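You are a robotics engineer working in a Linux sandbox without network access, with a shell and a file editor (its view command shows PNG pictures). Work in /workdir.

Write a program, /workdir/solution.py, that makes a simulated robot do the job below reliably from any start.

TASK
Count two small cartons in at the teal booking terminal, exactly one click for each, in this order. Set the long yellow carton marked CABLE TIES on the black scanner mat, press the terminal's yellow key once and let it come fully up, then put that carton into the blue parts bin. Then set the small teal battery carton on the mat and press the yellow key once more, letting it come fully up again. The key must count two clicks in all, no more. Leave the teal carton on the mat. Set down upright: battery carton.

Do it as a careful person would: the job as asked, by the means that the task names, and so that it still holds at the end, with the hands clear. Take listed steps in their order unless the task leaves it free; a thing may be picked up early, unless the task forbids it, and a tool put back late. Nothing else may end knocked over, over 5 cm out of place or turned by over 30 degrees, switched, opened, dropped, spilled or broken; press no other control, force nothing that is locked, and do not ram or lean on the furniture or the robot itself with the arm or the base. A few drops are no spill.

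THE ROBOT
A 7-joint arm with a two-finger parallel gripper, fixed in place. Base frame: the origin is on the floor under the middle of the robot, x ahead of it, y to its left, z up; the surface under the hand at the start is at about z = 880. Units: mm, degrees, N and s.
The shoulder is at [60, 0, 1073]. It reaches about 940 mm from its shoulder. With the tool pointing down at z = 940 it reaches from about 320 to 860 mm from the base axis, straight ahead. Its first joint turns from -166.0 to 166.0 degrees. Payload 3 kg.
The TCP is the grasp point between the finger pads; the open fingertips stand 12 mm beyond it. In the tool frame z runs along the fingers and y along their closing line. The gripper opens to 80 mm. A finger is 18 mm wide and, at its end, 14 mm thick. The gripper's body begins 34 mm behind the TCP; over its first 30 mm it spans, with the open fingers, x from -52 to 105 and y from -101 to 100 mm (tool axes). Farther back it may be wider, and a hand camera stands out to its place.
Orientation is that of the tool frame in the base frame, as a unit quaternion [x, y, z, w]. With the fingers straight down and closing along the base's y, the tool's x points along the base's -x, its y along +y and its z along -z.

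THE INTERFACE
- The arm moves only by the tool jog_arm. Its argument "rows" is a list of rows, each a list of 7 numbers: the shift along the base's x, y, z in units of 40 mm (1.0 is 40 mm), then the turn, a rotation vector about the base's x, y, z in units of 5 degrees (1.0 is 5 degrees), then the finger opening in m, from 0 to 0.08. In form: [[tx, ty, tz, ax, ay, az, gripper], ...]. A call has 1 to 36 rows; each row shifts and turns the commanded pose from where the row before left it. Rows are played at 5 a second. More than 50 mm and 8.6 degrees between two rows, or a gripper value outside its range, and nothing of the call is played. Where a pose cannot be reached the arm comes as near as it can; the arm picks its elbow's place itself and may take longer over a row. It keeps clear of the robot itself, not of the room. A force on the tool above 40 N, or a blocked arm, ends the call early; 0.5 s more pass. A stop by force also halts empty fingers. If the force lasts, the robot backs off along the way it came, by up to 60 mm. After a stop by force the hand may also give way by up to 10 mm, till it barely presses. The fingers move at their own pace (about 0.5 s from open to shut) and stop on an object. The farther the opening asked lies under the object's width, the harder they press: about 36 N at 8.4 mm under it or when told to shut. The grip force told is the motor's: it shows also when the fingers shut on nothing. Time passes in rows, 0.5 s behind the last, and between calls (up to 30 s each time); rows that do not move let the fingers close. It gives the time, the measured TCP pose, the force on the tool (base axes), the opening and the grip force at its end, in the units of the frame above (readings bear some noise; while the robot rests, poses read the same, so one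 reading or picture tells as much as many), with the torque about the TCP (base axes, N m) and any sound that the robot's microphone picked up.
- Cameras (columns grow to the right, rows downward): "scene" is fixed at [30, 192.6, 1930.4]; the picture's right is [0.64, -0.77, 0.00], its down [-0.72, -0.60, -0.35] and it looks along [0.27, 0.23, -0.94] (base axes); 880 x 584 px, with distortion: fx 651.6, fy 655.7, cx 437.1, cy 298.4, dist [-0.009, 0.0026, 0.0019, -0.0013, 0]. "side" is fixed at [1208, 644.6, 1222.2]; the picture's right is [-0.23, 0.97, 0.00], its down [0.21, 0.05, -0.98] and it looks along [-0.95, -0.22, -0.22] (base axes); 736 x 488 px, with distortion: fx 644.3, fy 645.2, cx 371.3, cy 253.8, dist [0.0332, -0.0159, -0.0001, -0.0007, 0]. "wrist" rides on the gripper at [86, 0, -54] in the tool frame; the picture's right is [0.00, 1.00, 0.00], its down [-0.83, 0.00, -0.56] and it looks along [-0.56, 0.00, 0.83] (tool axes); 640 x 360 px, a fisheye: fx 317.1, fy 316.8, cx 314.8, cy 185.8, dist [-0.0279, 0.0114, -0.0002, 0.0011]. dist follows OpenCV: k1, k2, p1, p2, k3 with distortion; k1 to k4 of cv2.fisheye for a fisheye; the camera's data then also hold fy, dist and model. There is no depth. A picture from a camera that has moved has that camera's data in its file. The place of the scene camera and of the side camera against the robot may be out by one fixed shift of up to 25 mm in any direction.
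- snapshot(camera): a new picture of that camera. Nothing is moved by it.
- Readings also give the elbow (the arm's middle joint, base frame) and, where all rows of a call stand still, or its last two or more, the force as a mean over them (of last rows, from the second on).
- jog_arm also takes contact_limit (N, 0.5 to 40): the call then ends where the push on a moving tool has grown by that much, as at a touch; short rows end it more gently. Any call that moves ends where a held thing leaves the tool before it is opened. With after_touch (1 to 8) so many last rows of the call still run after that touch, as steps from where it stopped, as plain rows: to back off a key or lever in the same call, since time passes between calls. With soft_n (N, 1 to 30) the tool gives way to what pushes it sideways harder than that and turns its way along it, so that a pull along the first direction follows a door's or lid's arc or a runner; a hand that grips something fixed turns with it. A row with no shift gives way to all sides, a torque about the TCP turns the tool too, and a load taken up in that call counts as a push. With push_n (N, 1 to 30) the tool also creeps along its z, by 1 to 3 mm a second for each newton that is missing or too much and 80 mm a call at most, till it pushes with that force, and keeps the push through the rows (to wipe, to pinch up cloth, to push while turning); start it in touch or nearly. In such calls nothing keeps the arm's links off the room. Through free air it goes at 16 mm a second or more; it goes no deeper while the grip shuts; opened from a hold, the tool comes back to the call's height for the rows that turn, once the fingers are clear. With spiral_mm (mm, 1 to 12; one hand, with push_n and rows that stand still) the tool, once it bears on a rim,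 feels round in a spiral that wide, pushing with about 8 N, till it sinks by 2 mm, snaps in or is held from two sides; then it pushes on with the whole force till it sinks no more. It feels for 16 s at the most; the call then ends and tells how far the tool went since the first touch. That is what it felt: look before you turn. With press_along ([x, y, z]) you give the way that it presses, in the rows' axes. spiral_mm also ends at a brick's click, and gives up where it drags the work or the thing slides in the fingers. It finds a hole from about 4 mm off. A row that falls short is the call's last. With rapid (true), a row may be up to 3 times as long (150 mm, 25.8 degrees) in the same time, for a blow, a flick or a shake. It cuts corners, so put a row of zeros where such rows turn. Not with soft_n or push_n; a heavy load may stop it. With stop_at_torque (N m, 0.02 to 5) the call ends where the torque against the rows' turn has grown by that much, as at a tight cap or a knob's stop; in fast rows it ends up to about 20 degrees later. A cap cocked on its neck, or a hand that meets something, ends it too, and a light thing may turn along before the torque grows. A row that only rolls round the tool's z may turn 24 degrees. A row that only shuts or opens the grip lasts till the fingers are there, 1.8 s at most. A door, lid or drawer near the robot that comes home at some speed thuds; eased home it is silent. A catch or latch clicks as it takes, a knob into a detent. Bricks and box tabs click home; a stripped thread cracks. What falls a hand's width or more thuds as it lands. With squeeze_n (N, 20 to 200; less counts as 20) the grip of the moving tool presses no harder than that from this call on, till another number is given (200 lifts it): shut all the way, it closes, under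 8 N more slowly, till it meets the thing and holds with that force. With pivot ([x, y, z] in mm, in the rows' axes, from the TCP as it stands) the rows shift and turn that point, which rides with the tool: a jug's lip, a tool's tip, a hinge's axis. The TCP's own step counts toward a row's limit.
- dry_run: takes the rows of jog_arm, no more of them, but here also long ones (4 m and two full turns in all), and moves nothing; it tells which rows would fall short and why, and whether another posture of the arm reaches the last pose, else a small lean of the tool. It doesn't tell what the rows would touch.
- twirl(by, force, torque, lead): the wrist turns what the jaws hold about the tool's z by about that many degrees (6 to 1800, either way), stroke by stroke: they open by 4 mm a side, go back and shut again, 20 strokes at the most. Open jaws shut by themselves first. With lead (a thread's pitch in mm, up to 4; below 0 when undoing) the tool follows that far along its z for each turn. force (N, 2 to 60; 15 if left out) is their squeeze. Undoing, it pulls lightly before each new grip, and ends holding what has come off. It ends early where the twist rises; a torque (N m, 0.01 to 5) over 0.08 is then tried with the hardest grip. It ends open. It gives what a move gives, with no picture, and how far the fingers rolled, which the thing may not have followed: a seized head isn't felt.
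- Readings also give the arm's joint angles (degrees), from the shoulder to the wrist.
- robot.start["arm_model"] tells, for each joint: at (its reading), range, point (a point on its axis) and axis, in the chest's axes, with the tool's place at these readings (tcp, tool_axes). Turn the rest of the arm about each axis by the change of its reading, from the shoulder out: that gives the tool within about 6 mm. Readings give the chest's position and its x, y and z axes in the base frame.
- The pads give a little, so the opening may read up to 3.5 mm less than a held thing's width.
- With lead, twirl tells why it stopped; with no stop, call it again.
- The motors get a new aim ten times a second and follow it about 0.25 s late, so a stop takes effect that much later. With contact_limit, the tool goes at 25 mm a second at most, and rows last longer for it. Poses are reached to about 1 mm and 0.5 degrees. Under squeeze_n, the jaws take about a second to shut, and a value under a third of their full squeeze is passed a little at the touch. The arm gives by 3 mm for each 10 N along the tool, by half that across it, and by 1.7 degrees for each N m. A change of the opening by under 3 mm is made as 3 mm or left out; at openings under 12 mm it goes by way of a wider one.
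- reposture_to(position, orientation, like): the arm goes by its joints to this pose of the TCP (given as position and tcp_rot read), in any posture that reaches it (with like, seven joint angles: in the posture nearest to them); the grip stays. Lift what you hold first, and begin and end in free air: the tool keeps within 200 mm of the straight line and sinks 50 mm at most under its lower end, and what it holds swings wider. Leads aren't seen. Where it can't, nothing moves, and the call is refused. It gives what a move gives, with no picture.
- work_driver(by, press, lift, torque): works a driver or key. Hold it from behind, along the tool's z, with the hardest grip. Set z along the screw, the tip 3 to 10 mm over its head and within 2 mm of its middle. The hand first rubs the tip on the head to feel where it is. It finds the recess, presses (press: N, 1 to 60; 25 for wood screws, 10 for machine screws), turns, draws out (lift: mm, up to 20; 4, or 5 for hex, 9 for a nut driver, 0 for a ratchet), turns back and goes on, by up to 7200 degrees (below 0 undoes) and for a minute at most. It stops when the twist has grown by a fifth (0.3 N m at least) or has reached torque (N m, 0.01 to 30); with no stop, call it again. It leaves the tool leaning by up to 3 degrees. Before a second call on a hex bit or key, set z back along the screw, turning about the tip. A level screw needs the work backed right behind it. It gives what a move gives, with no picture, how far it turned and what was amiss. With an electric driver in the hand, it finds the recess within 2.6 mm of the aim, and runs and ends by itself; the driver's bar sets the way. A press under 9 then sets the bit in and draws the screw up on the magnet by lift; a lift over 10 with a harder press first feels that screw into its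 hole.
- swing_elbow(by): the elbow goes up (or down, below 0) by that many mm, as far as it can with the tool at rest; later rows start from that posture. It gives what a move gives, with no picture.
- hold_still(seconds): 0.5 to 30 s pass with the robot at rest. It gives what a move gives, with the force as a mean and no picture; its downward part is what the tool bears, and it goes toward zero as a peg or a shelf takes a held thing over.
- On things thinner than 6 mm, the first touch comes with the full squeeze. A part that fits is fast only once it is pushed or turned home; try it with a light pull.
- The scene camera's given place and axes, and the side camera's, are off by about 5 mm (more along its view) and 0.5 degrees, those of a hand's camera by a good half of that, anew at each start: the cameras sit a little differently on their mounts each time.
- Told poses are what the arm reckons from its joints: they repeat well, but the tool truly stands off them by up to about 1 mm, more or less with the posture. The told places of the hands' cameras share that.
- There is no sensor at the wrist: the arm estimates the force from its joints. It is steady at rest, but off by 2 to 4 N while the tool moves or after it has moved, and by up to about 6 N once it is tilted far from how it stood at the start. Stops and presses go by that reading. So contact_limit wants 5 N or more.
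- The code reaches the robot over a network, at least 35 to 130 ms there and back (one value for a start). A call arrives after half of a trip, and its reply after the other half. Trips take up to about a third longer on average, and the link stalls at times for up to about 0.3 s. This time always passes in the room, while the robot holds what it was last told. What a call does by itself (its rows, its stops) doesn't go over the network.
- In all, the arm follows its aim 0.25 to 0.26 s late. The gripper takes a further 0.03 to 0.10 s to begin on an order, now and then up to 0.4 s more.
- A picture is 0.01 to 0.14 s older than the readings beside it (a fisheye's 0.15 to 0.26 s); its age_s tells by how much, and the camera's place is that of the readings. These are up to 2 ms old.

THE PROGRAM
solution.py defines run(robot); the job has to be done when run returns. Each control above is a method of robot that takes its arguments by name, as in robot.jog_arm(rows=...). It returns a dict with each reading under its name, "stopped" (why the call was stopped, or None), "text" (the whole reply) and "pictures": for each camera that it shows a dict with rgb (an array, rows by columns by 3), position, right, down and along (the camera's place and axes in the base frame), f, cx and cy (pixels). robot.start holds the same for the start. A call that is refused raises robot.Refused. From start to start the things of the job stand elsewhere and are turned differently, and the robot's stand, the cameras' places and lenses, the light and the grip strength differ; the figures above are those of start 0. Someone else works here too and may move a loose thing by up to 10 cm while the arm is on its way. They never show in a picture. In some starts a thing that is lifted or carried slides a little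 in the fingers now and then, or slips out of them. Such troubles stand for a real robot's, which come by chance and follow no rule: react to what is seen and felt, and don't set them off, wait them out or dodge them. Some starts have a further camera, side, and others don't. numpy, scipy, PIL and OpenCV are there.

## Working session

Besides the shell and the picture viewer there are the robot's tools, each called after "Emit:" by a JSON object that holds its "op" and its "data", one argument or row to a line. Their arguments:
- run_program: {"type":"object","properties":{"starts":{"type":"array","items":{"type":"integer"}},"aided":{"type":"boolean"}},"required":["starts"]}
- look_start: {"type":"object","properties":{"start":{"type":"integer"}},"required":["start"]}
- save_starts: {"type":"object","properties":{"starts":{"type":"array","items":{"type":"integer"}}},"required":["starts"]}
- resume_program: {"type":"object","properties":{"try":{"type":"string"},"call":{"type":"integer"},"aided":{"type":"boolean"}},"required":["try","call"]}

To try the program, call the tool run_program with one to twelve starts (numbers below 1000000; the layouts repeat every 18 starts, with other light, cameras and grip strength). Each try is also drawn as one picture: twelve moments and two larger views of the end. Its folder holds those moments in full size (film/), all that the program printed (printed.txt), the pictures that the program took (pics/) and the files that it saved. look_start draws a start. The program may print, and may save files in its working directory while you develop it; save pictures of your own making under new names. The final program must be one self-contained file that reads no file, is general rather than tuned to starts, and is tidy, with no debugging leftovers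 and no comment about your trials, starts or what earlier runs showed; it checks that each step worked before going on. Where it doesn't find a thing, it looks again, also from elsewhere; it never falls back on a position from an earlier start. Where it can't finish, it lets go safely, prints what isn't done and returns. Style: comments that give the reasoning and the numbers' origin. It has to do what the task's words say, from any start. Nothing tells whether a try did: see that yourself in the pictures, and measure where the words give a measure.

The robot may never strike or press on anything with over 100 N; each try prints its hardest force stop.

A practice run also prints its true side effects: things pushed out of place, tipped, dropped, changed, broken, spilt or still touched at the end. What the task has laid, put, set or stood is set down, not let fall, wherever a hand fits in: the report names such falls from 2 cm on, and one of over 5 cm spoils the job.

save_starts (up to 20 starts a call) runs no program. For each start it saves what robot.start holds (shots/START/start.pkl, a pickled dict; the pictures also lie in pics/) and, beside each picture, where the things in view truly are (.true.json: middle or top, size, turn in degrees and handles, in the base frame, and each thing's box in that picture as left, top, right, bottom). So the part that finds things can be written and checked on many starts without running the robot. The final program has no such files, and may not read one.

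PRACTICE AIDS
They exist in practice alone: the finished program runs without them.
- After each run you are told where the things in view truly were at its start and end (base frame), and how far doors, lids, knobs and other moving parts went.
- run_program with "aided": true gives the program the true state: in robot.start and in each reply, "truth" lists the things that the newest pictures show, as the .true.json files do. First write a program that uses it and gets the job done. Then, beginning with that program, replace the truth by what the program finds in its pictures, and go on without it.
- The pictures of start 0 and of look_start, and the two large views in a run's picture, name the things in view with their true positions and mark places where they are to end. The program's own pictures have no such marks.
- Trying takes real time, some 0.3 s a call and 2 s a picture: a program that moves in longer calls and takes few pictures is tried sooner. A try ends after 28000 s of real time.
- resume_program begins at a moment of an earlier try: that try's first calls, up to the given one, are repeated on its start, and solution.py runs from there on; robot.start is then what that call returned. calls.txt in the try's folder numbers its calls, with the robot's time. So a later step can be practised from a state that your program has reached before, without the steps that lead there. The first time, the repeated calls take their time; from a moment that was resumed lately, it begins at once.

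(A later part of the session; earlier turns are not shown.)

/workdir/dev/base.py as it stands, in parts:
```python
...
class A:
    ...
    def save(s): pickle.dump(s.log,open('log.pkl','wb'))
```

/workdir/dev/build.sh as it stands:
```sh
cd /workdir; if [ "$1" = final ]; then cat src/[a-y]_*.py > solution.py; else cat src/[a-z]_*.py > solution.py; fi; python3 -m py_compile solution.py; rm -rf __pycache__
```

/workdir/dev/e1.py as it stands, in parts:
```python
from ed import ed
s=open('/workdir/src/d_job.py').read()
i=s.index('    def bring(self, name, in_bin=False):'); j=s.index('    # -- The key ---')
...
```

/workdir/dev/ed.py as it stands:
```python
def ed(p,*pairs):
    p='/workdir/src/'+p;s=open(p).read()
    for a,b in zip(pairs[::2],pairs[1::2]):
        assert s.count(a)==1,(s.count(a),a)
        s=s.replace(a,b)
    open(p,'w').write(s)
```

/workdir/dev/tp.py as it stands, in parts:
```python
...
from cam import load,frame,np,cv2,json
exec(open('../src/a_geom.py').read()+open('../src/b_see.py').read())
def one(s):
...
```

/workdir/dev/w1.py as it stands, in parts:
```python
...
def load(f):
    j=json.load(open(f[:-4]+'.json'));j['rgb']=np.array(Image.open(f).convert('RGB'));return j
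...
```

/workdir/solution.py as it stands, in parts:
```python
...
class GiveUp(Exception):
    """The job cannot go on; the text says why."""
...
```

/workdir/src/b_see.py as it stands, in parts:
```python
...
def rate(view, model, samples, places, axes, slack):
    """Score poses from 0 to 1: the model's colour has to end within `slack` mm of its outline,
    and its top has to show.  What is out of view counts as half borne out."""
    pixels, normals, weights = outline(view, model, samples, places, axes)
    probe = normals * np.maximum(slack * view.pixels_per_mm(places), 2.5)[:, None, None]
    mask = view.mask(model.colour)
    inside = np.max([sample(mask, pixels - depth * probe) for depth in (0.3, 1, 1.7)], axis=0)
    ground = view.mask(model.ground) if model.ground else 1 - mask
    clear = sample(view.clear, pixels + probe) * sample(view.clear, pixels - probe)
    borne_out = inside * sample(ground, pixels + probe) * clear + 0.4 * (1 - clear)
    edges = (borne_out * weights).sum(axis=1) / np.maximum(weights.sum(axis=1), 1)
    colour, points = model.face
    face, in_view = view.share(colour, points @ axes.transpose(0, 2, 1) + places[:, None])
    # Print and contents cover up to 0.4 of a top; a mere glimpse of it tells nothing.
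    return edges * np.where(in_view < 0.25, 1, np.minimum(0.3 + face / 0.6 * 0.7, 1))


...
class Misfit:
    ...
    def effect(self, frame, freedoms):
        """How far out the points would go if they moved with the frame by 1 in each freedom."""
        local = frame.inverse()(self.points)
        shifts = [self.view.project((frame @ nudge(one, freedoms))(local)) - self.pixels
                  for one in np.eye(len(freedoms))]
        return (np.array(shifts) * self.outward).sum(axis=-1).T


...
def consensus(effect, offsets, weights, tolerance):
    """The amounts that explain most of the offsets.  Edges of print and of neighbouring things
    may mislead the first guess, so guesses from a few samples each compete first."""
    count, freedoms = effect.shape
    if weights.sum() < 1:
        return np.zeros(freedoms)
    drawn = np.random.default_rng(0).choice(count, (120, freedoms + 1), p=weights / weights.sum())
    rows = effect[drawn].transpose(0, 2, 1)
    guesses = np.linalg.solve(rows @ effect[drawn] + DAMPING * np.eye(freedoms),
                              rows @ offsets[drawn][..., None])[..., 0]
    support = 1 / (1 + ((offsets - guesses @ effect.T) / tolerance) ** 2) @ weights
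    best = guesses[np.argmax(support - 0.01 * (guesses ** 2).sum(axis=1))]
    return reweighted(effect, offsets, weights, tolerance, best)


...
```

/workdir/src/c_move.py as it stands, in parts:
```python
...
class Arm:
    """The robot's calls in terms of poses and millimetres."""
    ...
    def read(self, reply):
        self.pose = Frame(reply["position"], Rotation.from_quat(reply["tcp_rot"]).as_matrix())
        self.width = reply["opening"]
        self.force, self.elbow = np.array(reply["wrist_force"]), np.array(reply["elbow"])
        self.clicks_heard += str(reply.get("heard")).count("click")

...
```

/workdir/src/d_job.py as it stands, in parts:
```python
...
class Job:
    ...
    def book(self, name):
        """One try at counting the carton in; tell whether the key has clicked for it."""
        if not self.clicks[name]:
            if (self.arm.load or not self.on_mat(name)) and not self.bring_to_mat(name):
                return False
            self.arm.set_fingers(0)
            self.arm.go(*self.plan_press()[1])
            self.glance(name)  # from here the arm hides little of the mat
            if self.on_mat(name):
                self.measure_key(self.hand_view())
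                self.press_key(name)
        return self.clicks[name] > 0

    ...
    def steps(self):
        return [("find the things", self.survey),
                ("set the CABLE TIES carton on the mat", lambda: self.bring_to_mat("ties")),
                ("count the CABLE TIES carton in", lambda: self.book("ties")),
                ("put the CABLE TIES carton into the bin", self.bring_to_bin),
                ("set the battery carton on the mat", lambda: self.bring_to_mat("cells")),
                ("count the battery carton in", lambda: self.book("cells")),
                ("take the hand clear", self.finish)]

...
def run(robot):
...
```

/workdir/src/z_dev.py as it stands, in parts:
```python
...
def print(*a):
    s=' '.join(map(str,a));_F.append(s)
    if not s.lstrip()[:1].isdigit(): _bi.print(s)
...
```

Emit:
{"op": "run_program", "data": {
  "starts": [3000,3001,3002,3003,3004,3005]
}}

```text
start 3000: the program ran to its end; ended at 153 s after 113 calls; force stops 0; side effects: none; picture: runs/050_start3000/film.png
truly, at the start (base frame, mm): cable tie box middle [122.0, 474.0, 900.0], turned -51.0 degrees; scanner mat top [420.0, 578.0, 884.0], turned 0.0 degrees; booking terminal scan key middle [190.0, 660.0, 938.0], slid to -0.0 (shut 0.0, open 3.0); parts bin middle [700.0, 540.0, 920.0], turned 180.0 degrees; battery box middle [269.0, 310.0, 907.0], turned -71.0 degrees
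truly, at the end (base frame, mm): cable tie box middle [701.0, 531.0, 933.0], turned -89.0 degrees; scanner mat top [420.0, 578.0, 884.0], turned 0.0 degrees; booking terminal scan key middle [190.0, 660.0, 938.0], slid to -0.0 (shut 0.0, open 3.0); parts bin middle [701.0, 540.0, 920.0], turned 180.0 degrees; battery box middle [421.0, 529.0, 911.0], turned -120.0 degrees; tagged direct box middle [0.0, 378.0, 905.0], turned 0.0 degrees; booking terminal mode dial middle [90.0, 662.0, 947.0], turned to 0.0 degrees (shut 0.0, open 100.0); booking terminal power switch middle [0.0, 667.0, 955.0], turned to 50.0 degrees (shut 0.0, open 50.0)
truly, parts that move: booking terminal scan key slides from 0 (shut) to 3 (open) mm: -0 at the start, -0 to 3 on the way, -0 at the end; booking terminal mode dial turns from 0 (shut) to 100 (open) degrees: 0 at the start, 0 to 0 on the way, 0 at the end; booking terminal power switch turns from 0 (shut) to 50 (open) degrees: 50 at the start, 50 to 50 on the way, 50 at the end
The fingers have lost the battery carton.
Counted in with one click: the CABLE TIES carton.
Counted in with one click: the battery carton.

start 3001: the program ran to its end; ended at 134 s after 100 calls; force stops 0; side effects: none; picture: runs/050_start3001/film.png
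truly, at the start (base frame, mm): cable tie box middle [587.0, -116.0, 900.0], turned 35.0 degrees; scanner mat top [678.0, -320.0, 884.0], turned -90.0 degrees; booking terminal scan key middle [760.0, -90.0, 938.0], slid to -0.0 (shut 0.0, open 3.0); parts bin middle [640.0, -600.0, 920.0], turned 90.0 degrees; battery box middle [402.0, -300.0, 907.0], turned 129.0 degrees; tagged direct box middle [478.0, 100.0, 905.0], turned -90.0 degrees; booking terminal mode dial middle [762.0, 10.0, 947.0], turned to 0.0 degrees (shut 0.0, open 100.0); booking terminal power switch middle [767.0, 100.0, 955.0], turned to 50.0 degrees (shut 0.0, open 50.0)
truly, at the end (base frame, mm): cable tie box middle [642.0, -600.0, 933.0], turned 0.0 degrees; scanner mat top [678.0, -320.0, 884.0], turned -90.0 degrees; booking terminal scan key middle [760.0, -90.0, 938.0], slid to -0.0 (shut 0.0, open 3.0); parts bin middle [640.0, -600.0, 920.0], turned 90.0 degrees; battery box middle [629.0, -320.0, 911.0], turned 150.0 degrees; tagged direct box middle [478.0, 100.0, 905.0], turned -90.0 degrees; booking terminal mode dial middle [762.0, 10.0, 947.0], turned to 0.0 degrees (shut 0.0, open 100.0); booking terminal power switch middle [767.0, 100.0, 955.0], turned to 50.0 degrees (shut 0.0, open 50.0)
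truly, parts that move: booking terminal scan key slides from 0 (shut) to 3 (open) mm: -0 at the start, -0 to 3 on the way, -0 at the end; booking terminal mode dial turns from 0 (shut) to 100 (open) degrees: 0 at the start, 0 to 0 on the way, 0 at the end; booking terminal power switch turns from 0 (shut) to 50 (open) degrees: 50 at the start, 50 to 50 on the way, 50 at the end
Counted in with one click: the CABLE TIES carton.
Counted in with one click: the battery carton.

start 3002: the program ran to its end; ended at 146 s after 101 calls; force stops 0; side effects: none; picture: runs/050_start3002/film.png
truly, at the start (base frame, mm): cable tie box middle [119.0, 504.0, 900.0], turned -76.0 degrees; scanner mat top [320.0, 678.0, 884.0], turned 0.0 degrees; booking terminal scan key middle [90.0, 760.0, 938.0], slid to -0.0 (shut 0.0, open 3.0); parts bin middle [600.0, 640.0, 920.0], turned 180.0 degrees; battery box middle [311.0, 400.0, 907.0], turned 157.0 degrees; marker pen middle [530.0, 438.0, 889.0], turned 70.0 degrees
truly, at the end (base frame, mm): cable tie box middle [601.0, 641.0, 933.0], turned -90.0 degrees; scanner mat top [320.0, 678.0, 884.0], turned 0.0 degrees; booking terminal scan key middle [90.0, 760.0, 938.0], slid to -0.0 (shut 0.0, open 3.0); parts bin middle [600.0, 640.0, 920.0], turned -180.0 degrees; battery box middle [320.0, 627.0, 911.0], turned 75.0 degrees; tagged direct box middle [-100.0, 478.0, 905.0], turned 0.0 degrees
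truly, parts that move: booking terminal scan key slides from 0 (shut) to 3 (open) mm: -0 at the start, -0 to 3 on the way, -0 at the end; booking terminal mode dial turns from 0 (shut) to 100 (open) degrees: 0 at the start, 0 to 0 on the way, 0 at the end; booking terminal power switch turns from 0 (shut) to 50 (open) degrees: 50 at the start, 50 to 50 on the way, 50 at the end
Counted in with one click: the CABLE TIES carton.
Counted in with one click: the battery carton.

start 3003: the program ran to its end; ended at 139 s after 103 calls; force stops 0; side effects: none; picture: runs/050_start3003/film.png
truly, at the start (base frame, mm): cable tie box middle [459.0, -88.0, 900.0], turned -138.0 degrees; scanner mat top [628.0, -320.0, 884.0], turned -90.0 degrees; booking terminal scan key middle [710.0, -90.0, 938.0], slid to -0.0 (shut 0.0, open 3.0); parts bin middle [590.0, -600.0, 920.0], turned 90.0 degrees; battery box middle [339.0, -153.0, 907.0], turned 58.0 degrees; tagged direct box middle [428.0, 100.0, 905.0], turned -90.0 degrees; tagged network switch middle [448.0, 330.0, 895.0], turned -85.0 degrees; booking terminal power switch middle [717.0, 100.0, 955.0], turned to 50.0 degrees (shut 0.0, open 50.0); booking terminal mode dial middle [712.0, 10.0, 947.0], turned to 0.0 degrees (shut 0.0, open 100.0)
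truly, at the end (base frame, mm): cable tie box middle [583.0, -601.0, 933.0], turned -179.0 degrees; scanner mat top [628.0, -320.0, 884.0], turned -90.0 degrees; booking terminal scan key middle [710.0, -90.0, 938.0], slid to -0.0 (shut 0.0, open 3.0); parts bin middle [590.0, -600.0, 920.0], turned 90.0 degrees; battery box middle [579.0, -350.0, 911.0], turned -45.0 degrees; tagged direct box middle [428.0, 100.0, 905.0], turned -90.0 degrees; booking terminal mode dial middle [712.0, 10.0, 947.0], turned to 0.0 degrees (shut 0.0, open 100.0); booking terminal power switch middle [717.0, 100.0, 955.0], turned to 50.0 degrees (shut 0.0, open 50.0)
truly, parts that move: booking terminal scan key slides from 0 (shut) to 3 (open) mm: -0 at the start, -0 to 3 on the way, -0 at the end; booking terminal power switch turns from 0 (shut) to 50 (open) degrees: 50 at the start, 50 to 50 on the way, 50 at the end; booking terminal mode dial turns from 0 (shut) to 100 (open) degrees: 0 at the start, 0 to 0 on the way, 0 at the end
Counted in with one click: the CABLE TIES carton.
Counted in with one click: the battery carton.

start 3004: the program ran to its end; ended at 152 s after 112 calls; force stops 0; side effects: none; picture: runs/050_start3004/film.png
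truly, at the start (base frame, mm): cable tie box middle [164.0, 656.0, 900.0], turned -54.0 degrees; scanner mat top [370.0, 678.0, 884.0], turned 0.0 degrees; booking terminal scan key middle [140.0, 760.0, 938.0], slid to -0.0 (shut 0.0, open 3.0); parts bin middle [650.0, 640.0, 920.0], turned 180.0 degrees; battery box middle [460.0, 504.0, 907.0], turned -12.0 degrees; tagged direct box middle [-50.0, 478.0, 905.0], turned 0.0 degrees; tagged network switch middle [-280.0, 498.0, 895.0], turned 5.0 degrees; booking terminal power switch middle [-50.0, 767.0, 955.0], turned to 50.0 degrees (shut 0.0, open 50.0); booking terminal mode dial middle [40.0, 762.0, 947.0], turned to 0.0 degrees (shut 0.0, open 100.0)
truly, at the end (base frame, mm): cable tie box middle [654.0, 638.0, 933.0], turned -104.0 degrees; scanner mat top [370.0, 678.0, 884.0], turned 0.0 degrees; booking terminal scan key middle [140.0, 760.0, 938.0], slid to -0.0 (shut 0.0, open 3.0); parts bin middle [650.0, 640.0, 920.0], turned 180.0 degrees; battery box middle [370.0, 627.0, 911.0], turned 60.0 degrees; tagged direct box middle [-50.0, 478.0, 905.0], turned 0.0 degrees
truly, parts that move: booking terminal scan key slides from 0 (shut) to 3 (open) mm: -0 at the start, -0 to 3 on the way, -0 at the end; booking terminal power switch turns from 0 (shut) to 50 (open) degrees: 50 at the start, 50 to 50 on the way, 50 at the end; booking terminal mode dial turns from 0 (shut) to 100 (open) degrees: 0 at the start, 0 to 0 on the way, 0 at the end
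Hindered: the CABLE TIES carton is not where it was.
Counted in with one click: the CABLE TIES carton.
Counted in with one click: the battery carton.

start 3005: the program ran to its end; ended at 162 s after 139 calls; force stops 0; side effects: none; picture: runs/050_start3005/film.png
truly, at the start (base frame, mm): cable tie box middle [151.0, 638.0, 900.0], turned -168.0 degrees; scanner mat top [420.0, 678.0, 884.0], turned 0.0 degrees; booking terminal scan key middle [190.0, 760.0, 938.0], slid to -0.0 (shut 0.0, open 3.0); parts bin middle [700.0, 640.0, 920.0], turned 180.0 degrees; battery box middle [220.0, 531.0, 907.0], turned -118.0 degrees; marker pen middle [630.0, 438.0, 889.0], turned 70.0 degrees
truly, at the end (base frame, mm): cable tie box middle [705.0, 630.0, 933.0], turned -104.0 degrees; scanner mat top [420.0, 678.0, 884.0], turned 0.0 degrees; booking terminal scan key middle [190.0, 760.0, 938.0], slid to -0.0 (shut 0.0, open 3.0); parts bin middle [700.0, 640.0, 920.0], turned 180.0 degrees; battery box middle [418.0, 625.0, 911.0], turned -120.0 degrees; tagged direct box middle [0.0, 478.0, 905.0], turned 0.0 degrees
truly, parts that move: booking terminal scan key slides from 0 (shut) to 3 (open) mm: -0 at the start, -0 to 3 on the way, -0 at the end; booking terminal mode dial turns from 0 (shut) to 100 (open) degrees: 0 at the start, 0 to 0 on the way, 0 at the end; booking terminal power switch turns from 0 (shut) to 50 (open) degrees: 50 at the start, 50 to 50 on the way, 50 at the end
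The fingers have lost the CABLE TIES carton.
The fingers have lost the battery carton.
Counted in with one click: the CABLE TIES carton.
Counted in with one click: the battery carton.
```

View /workdir/runs/049_start3008/film.png

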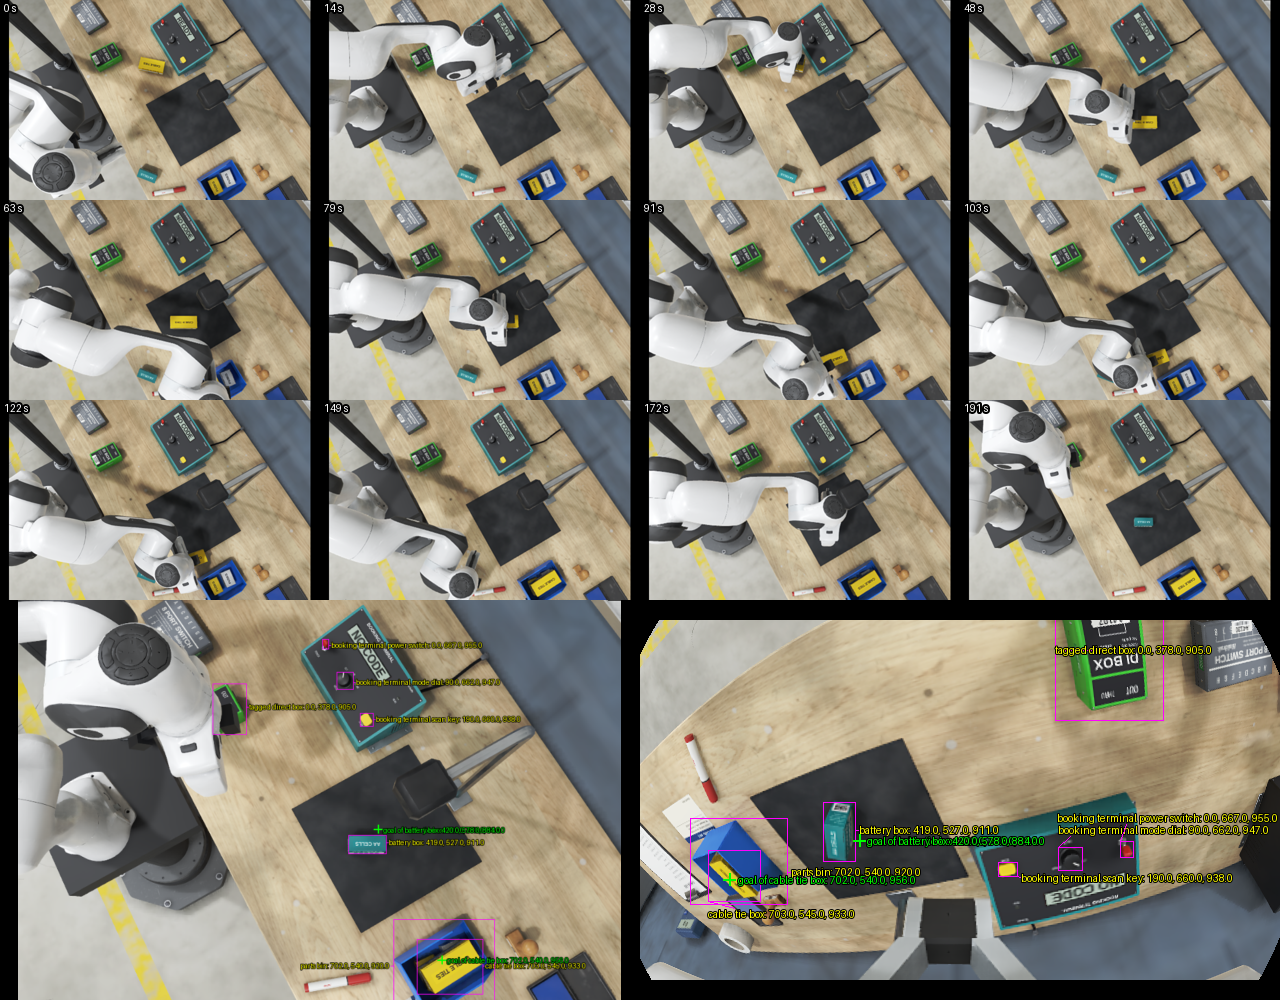

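```bash
cd /workdir && for d in runs/048_* runs/049_* runs/050_*; do echo "$d slips=$(grep -c 'have lost' $d/printed.txt) hind=$(grep -c Hindered $d/printed.txt) ok=$(grep -c 'one click' $d/printed.txt) same=$(cmp -s $d/solution.py solution.py && echo y)"; done; head -30 runs/049_start3008/calls.txt | cut -c1-220; grep -n -i -E "start [0-9]|trial|earlier run|debug|truth|open\(|pickle|practice" solution.py
```

```text
runs/048_start1039 slips=0 hind=0 ok=2 same=y
runs/048_start1047 slips=0 hind=0 ok=2 same=y
runs/048_start2025 slips=0 hind=1 ok=2 same=y
runs/049_start3006 slips=0 hind=0 ok=2 same=y
runs/049_start3007 slips=3 hind=0 ok=2 same=y
runs/049_start3008 slips=3 hind=0 ok=2 same=y
runs/049_start3009 slips=0 hind=0 ok=2 same=y
runs/049_start3010 slips=0 hind=0 ok=2 same=y
runs/049_start3011 slips=3 hind=0 ok=2 same=y
runs/049_start3012 slips=1 hind=0 ok=2 same=y
runs/049_start3013 slips=2 hind=1 ok=2 same=y
runs/049_start3014 slips=0 hind=0 ok=2 same=y
runs/049_start3015 slips=0 hind=0 ok=2 same=y
runs/049_start3016 slips=0 hind=1 ok=2 same=y
runs/049_start3017 slips=0 hind=0 ok=2 same=y
runs/050_start3000 slips=1 hind=0 ok=2 same=y
runs/050_start3001 slips=0 hind=0 ok=2 same=y
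runs/050_start3002 slips=0 hind=0 ok=2 same=y
runs/050_start3003 slips=0 hind=0 ok=2 same=y
runs/050_start3004 slips=0 hind=1 ok=2 same=y
runs/050_start3005 slips=2 hind=0 ok=2 same=y
1 0.1 s snapshot
2 1.0 s dry_run
3 4.6 s jog_arm
4 5.4 s swing_elbow
5 5.5 s snapshot
6 6.2 s dry_run
7 9.8 s jog_arm
8 9.9 s snapshot
9 10.0 s dry_run
10 13.9 s jog_arm
11 14.0 s snapshot
12 17.6 s dry_run
13 19.8 s jog_arm
14 19.9 s snapshot
15 20.7 s dry_run
16 22.1 s jog_arm
17 22.2 s snapshot
18 24.7 s jog_arm
19 26.5 s jog_arm
20 26.6 s snapshot
21 27.7 s jog_arm
22 27.8 s snapshot
23 32.6 s dry_run
24 35.8 s jog_arm
25 35.9 s snapshot
26 39.9 s jog_arm
27 40.9 s jog_arm
28 42.1 s jog_arm
29 42.2 s dry_run
30 43.7 s jog_arm
```

```bash
cd /workdir && python3 -c "
from PIL import Image, ImageDraw
import glob
ds=sorted(glob.glob('runs/050_*'))+sorted(glob.glob('runs/049_*'))
for k in range(2):
    M=Image.new('RGB',(3*560,3*372))
    for i,d in enumerate(ds[9*k:9*k+9]):
        f=sorted(glob.glob(d+'/film/*.png'))[-1]
        im=Image.open(f).convert('RGB').resize((560,372))
        ImageDraw.Draw(im).text((4,4),d[-4:],fill=(255,0,0))
        M.paste(im,((i%3)*560,(i//3)*372))
    M.save('dev/ends_final_%d.png'%k)
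"
```

```text
(no output)
```

View /workdir/dev/ends_final_0.png

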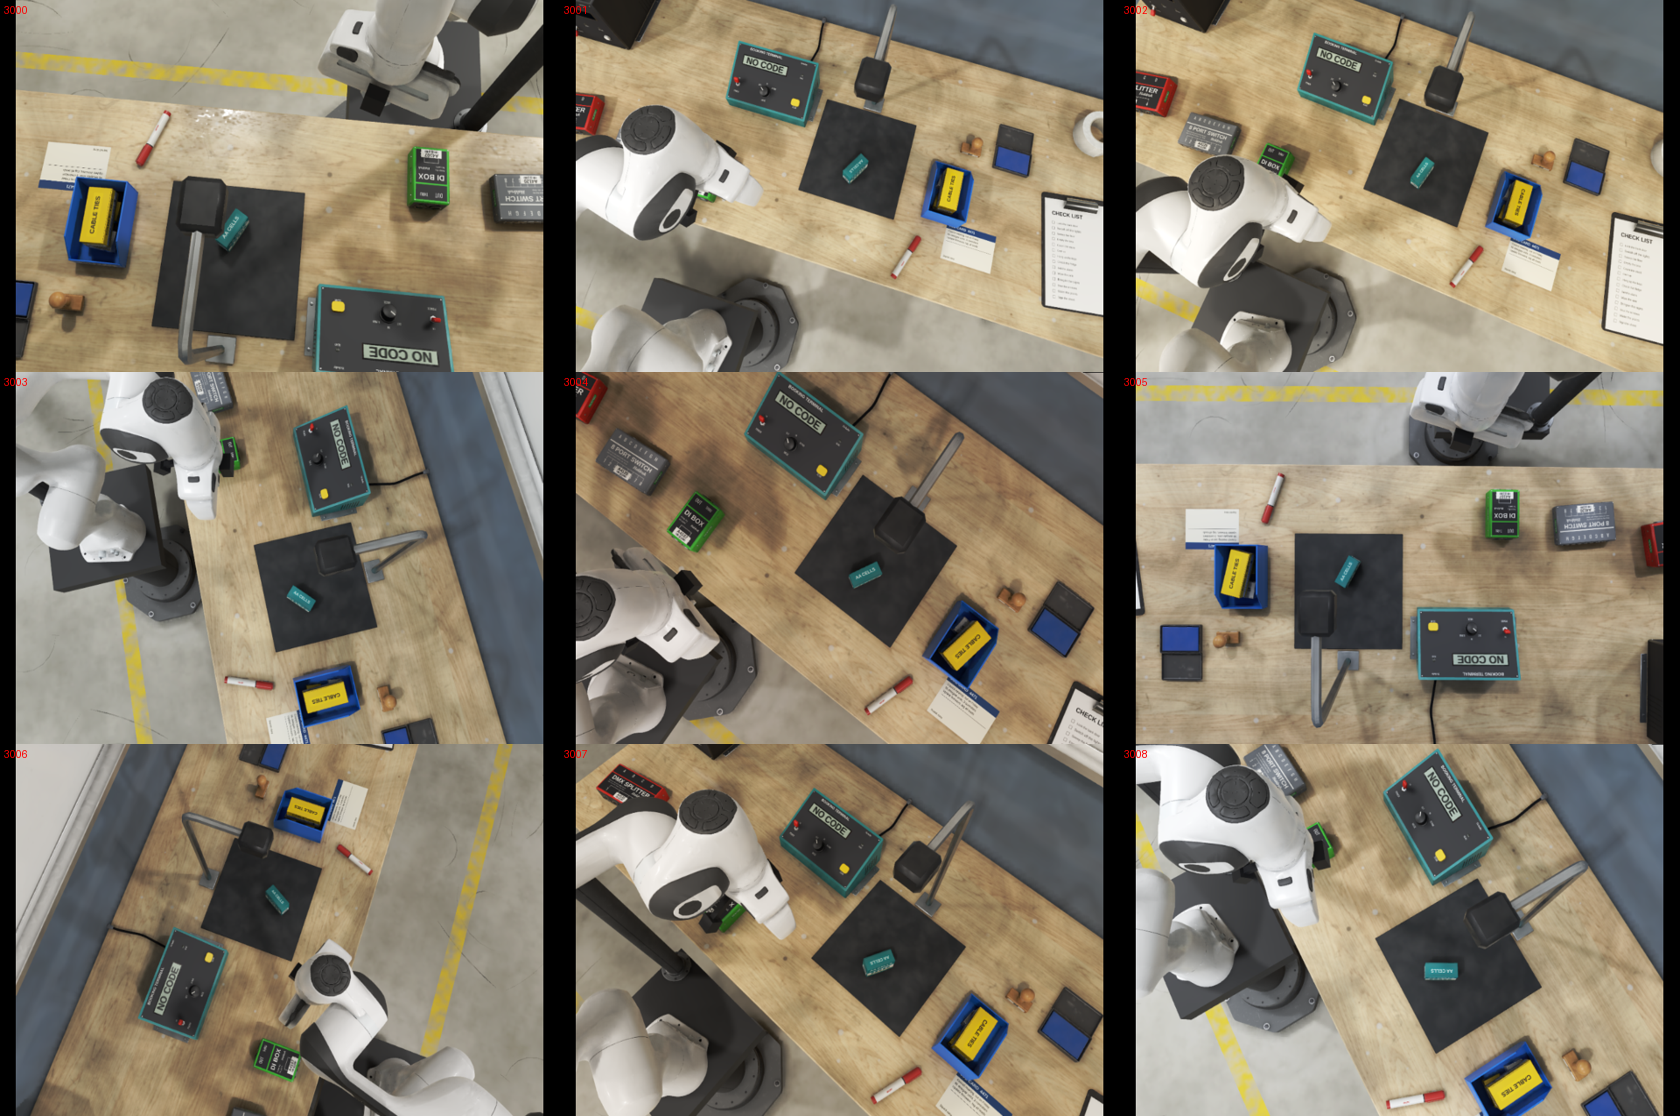

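View /workdir/dev/ends_final_1.png

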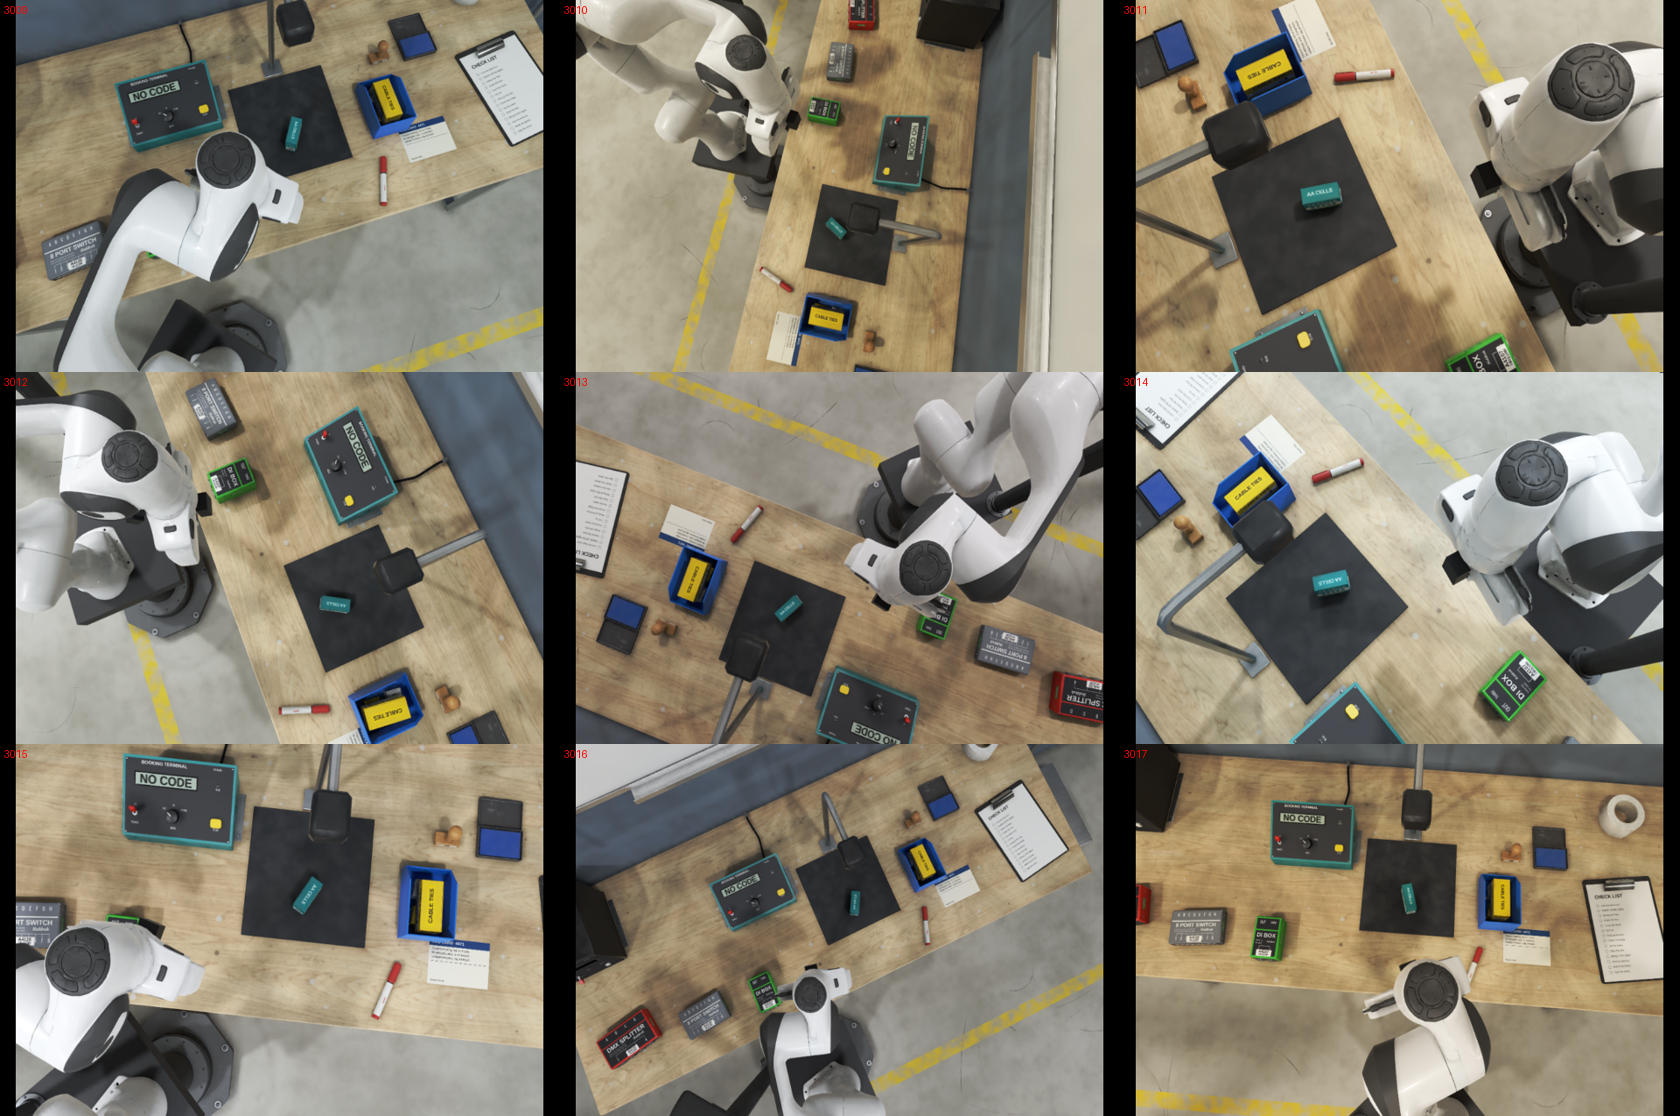

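```bash
cd /workdir/dev && cat > /tmp/e.py <<'EOF'
from ed import ed
ed('d_job.py',
'''        if not self.clicks[name]:
            if (self.arm.load''',
'''        if not self.clicks[name]:
            if sum(self.clicks.values()) >= 2:
                raise GiveUp("the key has already clicked twice and must count no more")
            if (self.arm.load''',
'''("take the hand clear", self.finish)''', '''("check the result with the hand clear", self.finish)''')
ed('b_see.py',
'''    support = 1 / (1 + ((offsets - guesses @ effect.T) / tolerance) ** 2) @ weights
    best = guesses[np.argmax(support - 0.01''',
'''    explained = 1 / (1 + ((offsets - guesses @ effect.T) / tolerance) ** 2) @ weights
    best = guesses[np.argmax(explained - 0.01''',
'''What is out of view counts as half borne out.''', '''What is out of view counts as 0.4, short of being believed.''')
EOF
PYTHONPATH=. python3 /tmp/e.py; cd /workdir; python3 - <<'EOF'
import glob
for f in sorted(glob.glob('src/[a-y]_*.py')):
    s=open(f).read(); print(f, repr(s[:6]), repr(s[-6:]))
s=open('src/b_see.py').read().rstrip('\n')+'\n'; open('src/b_see.py','w').write(s)
s='\n\n'+open('src/c_move.py').read().lstrip('\n'); open('src/c_move.py','w').write(s)
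EOF
sh dev/build.sh final; diff dev/final_048.py solution.py; awk 'length>110' solution.py; python3 - <<'EOF'
import re,sys,pickle,glob
sys.dont_write_bytecode=True
sys.path.insert(0,'/workdir')
print('triple blanks:', len(re.findall(r'\n\n\n\n', open('/workdir/solution.py').read())))
import solution as S
# the double-click branch, with the robot's moves stubbed out
class R:
    class Refused(Exception): pass
    start=pickle.load(open(sorted(glob.glob('/workdir/shots/*/start.pkl'))[0],'rb'))
for first,second in ((1,1),(2,1),(1,2)):
    presses=[]
    J=S.Job
    J.survey=J.bring_to_bin=J.finish=lambda s:True
    J.bring_to_mat=J.on_mat=lambda s,n:True
    J.plan_press=lambda s:(None,[]); J.glance=J.measure_key=J.hand_view=lambda s,*a:None
    S.Arm.set_fingers=S.Arm.go=lambda s,*a:None
    J.stand_back=lambda s:print('  (stands back)')
    def press(s,n): presses.append(n); s.clicks[n]+= first if n=='ties' else second
    J.press_key=press
    print('clicks per press',first,second); S.run(R()); print('  presses',presses)
EOF
md5sum solution.py; sed -n 328,358p solution.py
```

```text
src/a_geom.py '"""Cou' 'al"}\n\n'
src/b_see.py '\n# ---' 'ore)\n\n'
src/c_move.py '\n\n# --' 'EEZE)\n'
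src/d_job.py '\n\n# --' ']}.")\n'
391c391
<     and its top has to show.  What is out of view counts as half borne out."""
---
>     and its top has to show.  What is out of view counts as 0.4, short of being believed."""
485,486c485,486
<     support = 1 / (1 + ((offsets - guesses @ effect.T) / tolerance) ** 2) @ weights
<     best = guesses[np.argmax(support - 0.01 * (guesses ** 2).sum(axis=1))]
---
>     explained = 1 / (1 + ((offsets - guesses @ effect.T) / tolerance) ** 2) @ weights
>     best = guesses[np.argmax(explained - 0.01 * (guesses ** 2).sum(axis=1))]
591d590
< 
1490a1490,1491
>             if sum(self.clicks.values()) >= 2:
>                 raise GiveUp("the key has already clicked twice and must count no more")
1525c1526
<                 ("take the hand clear", self.finish)]
---
>                 ("check the result with the hand clear", self.finish)]
triple blanks: 0
clicks per press 1 1
Counted in with one click: the CABLE TIES carton.
Counted in with one click: the battery carton.
  presses ['ties', 'cells']
clicks per press 2 1
  (stands back)
Given up: the key has already clicked twice and must count no more.  Not done: count the battery carton in; check the result with the hand clear.
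  presses ['ties']
clicks per press 1 2
Counted in with one click: the CABLE TIES carton.
Not done as asked: the key clicked 2 times for the battery carton.
  presses ['ties', 'cells']
32034c8c12b4e5195d443d2eb1ddb935  solution.py
                # edge is where the colour has faded to about half of its strength nearby.
                strength = self.hsv[..., 1] * self.hsv[..., 2] * mask
                mask &= strength >= 0.4 * ndimage.maximum_filter(strength, 7)
            self.masks[colour] = mask.astype(np.float32)
        return self.masks[colour]

    def without(self, solids, border=4):
        """This view, with the picture left out of account where the (frame, solid) pairs show."""
        covered = np.zeros(self.clear.shape, np.uint8)
        for frame, solid in solids:
            pixels = np.clip(self.project(frame(solid.wire)), -5000, 5000).astype(np.int32)
            cv2.fillConvexPoly(covered, cv2.convexHull(pixels), 1)
        covered = cv2.dilate(covered, np.ones((2 * border + 1,) * 2, np.uint8))
        rest = copy.copy(self)
        rest.clear = self.clear * (1 - covered)
        return rest

    def share(self, colour, points):
        """The share of the points (last axis but one) in view that show the colour, and of
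        all the points the share that is in view."""
        pixels = self.project(points)
        clear = sample(self.clear, pixels)
        hits = (sample(self.mask(colour), pixels) * clear).sum(axis=-1)
        return hits / np.maximum(clear.sum(axis=-1), 1e-6), clear.mean(axis=-1)


def white_balance(picture):
    """Gains for red, green and blue that take out a camera's colour cast.  In an overview of the
    bench the darkest 15 % are the mat and other black things, which have no colour of their own."""
    view = View(picture)
    pixels = view.rgb[(view.clear > 0) & (view.hsv[..., 2] > 0.05)]  # darker ones are mostly grain
```

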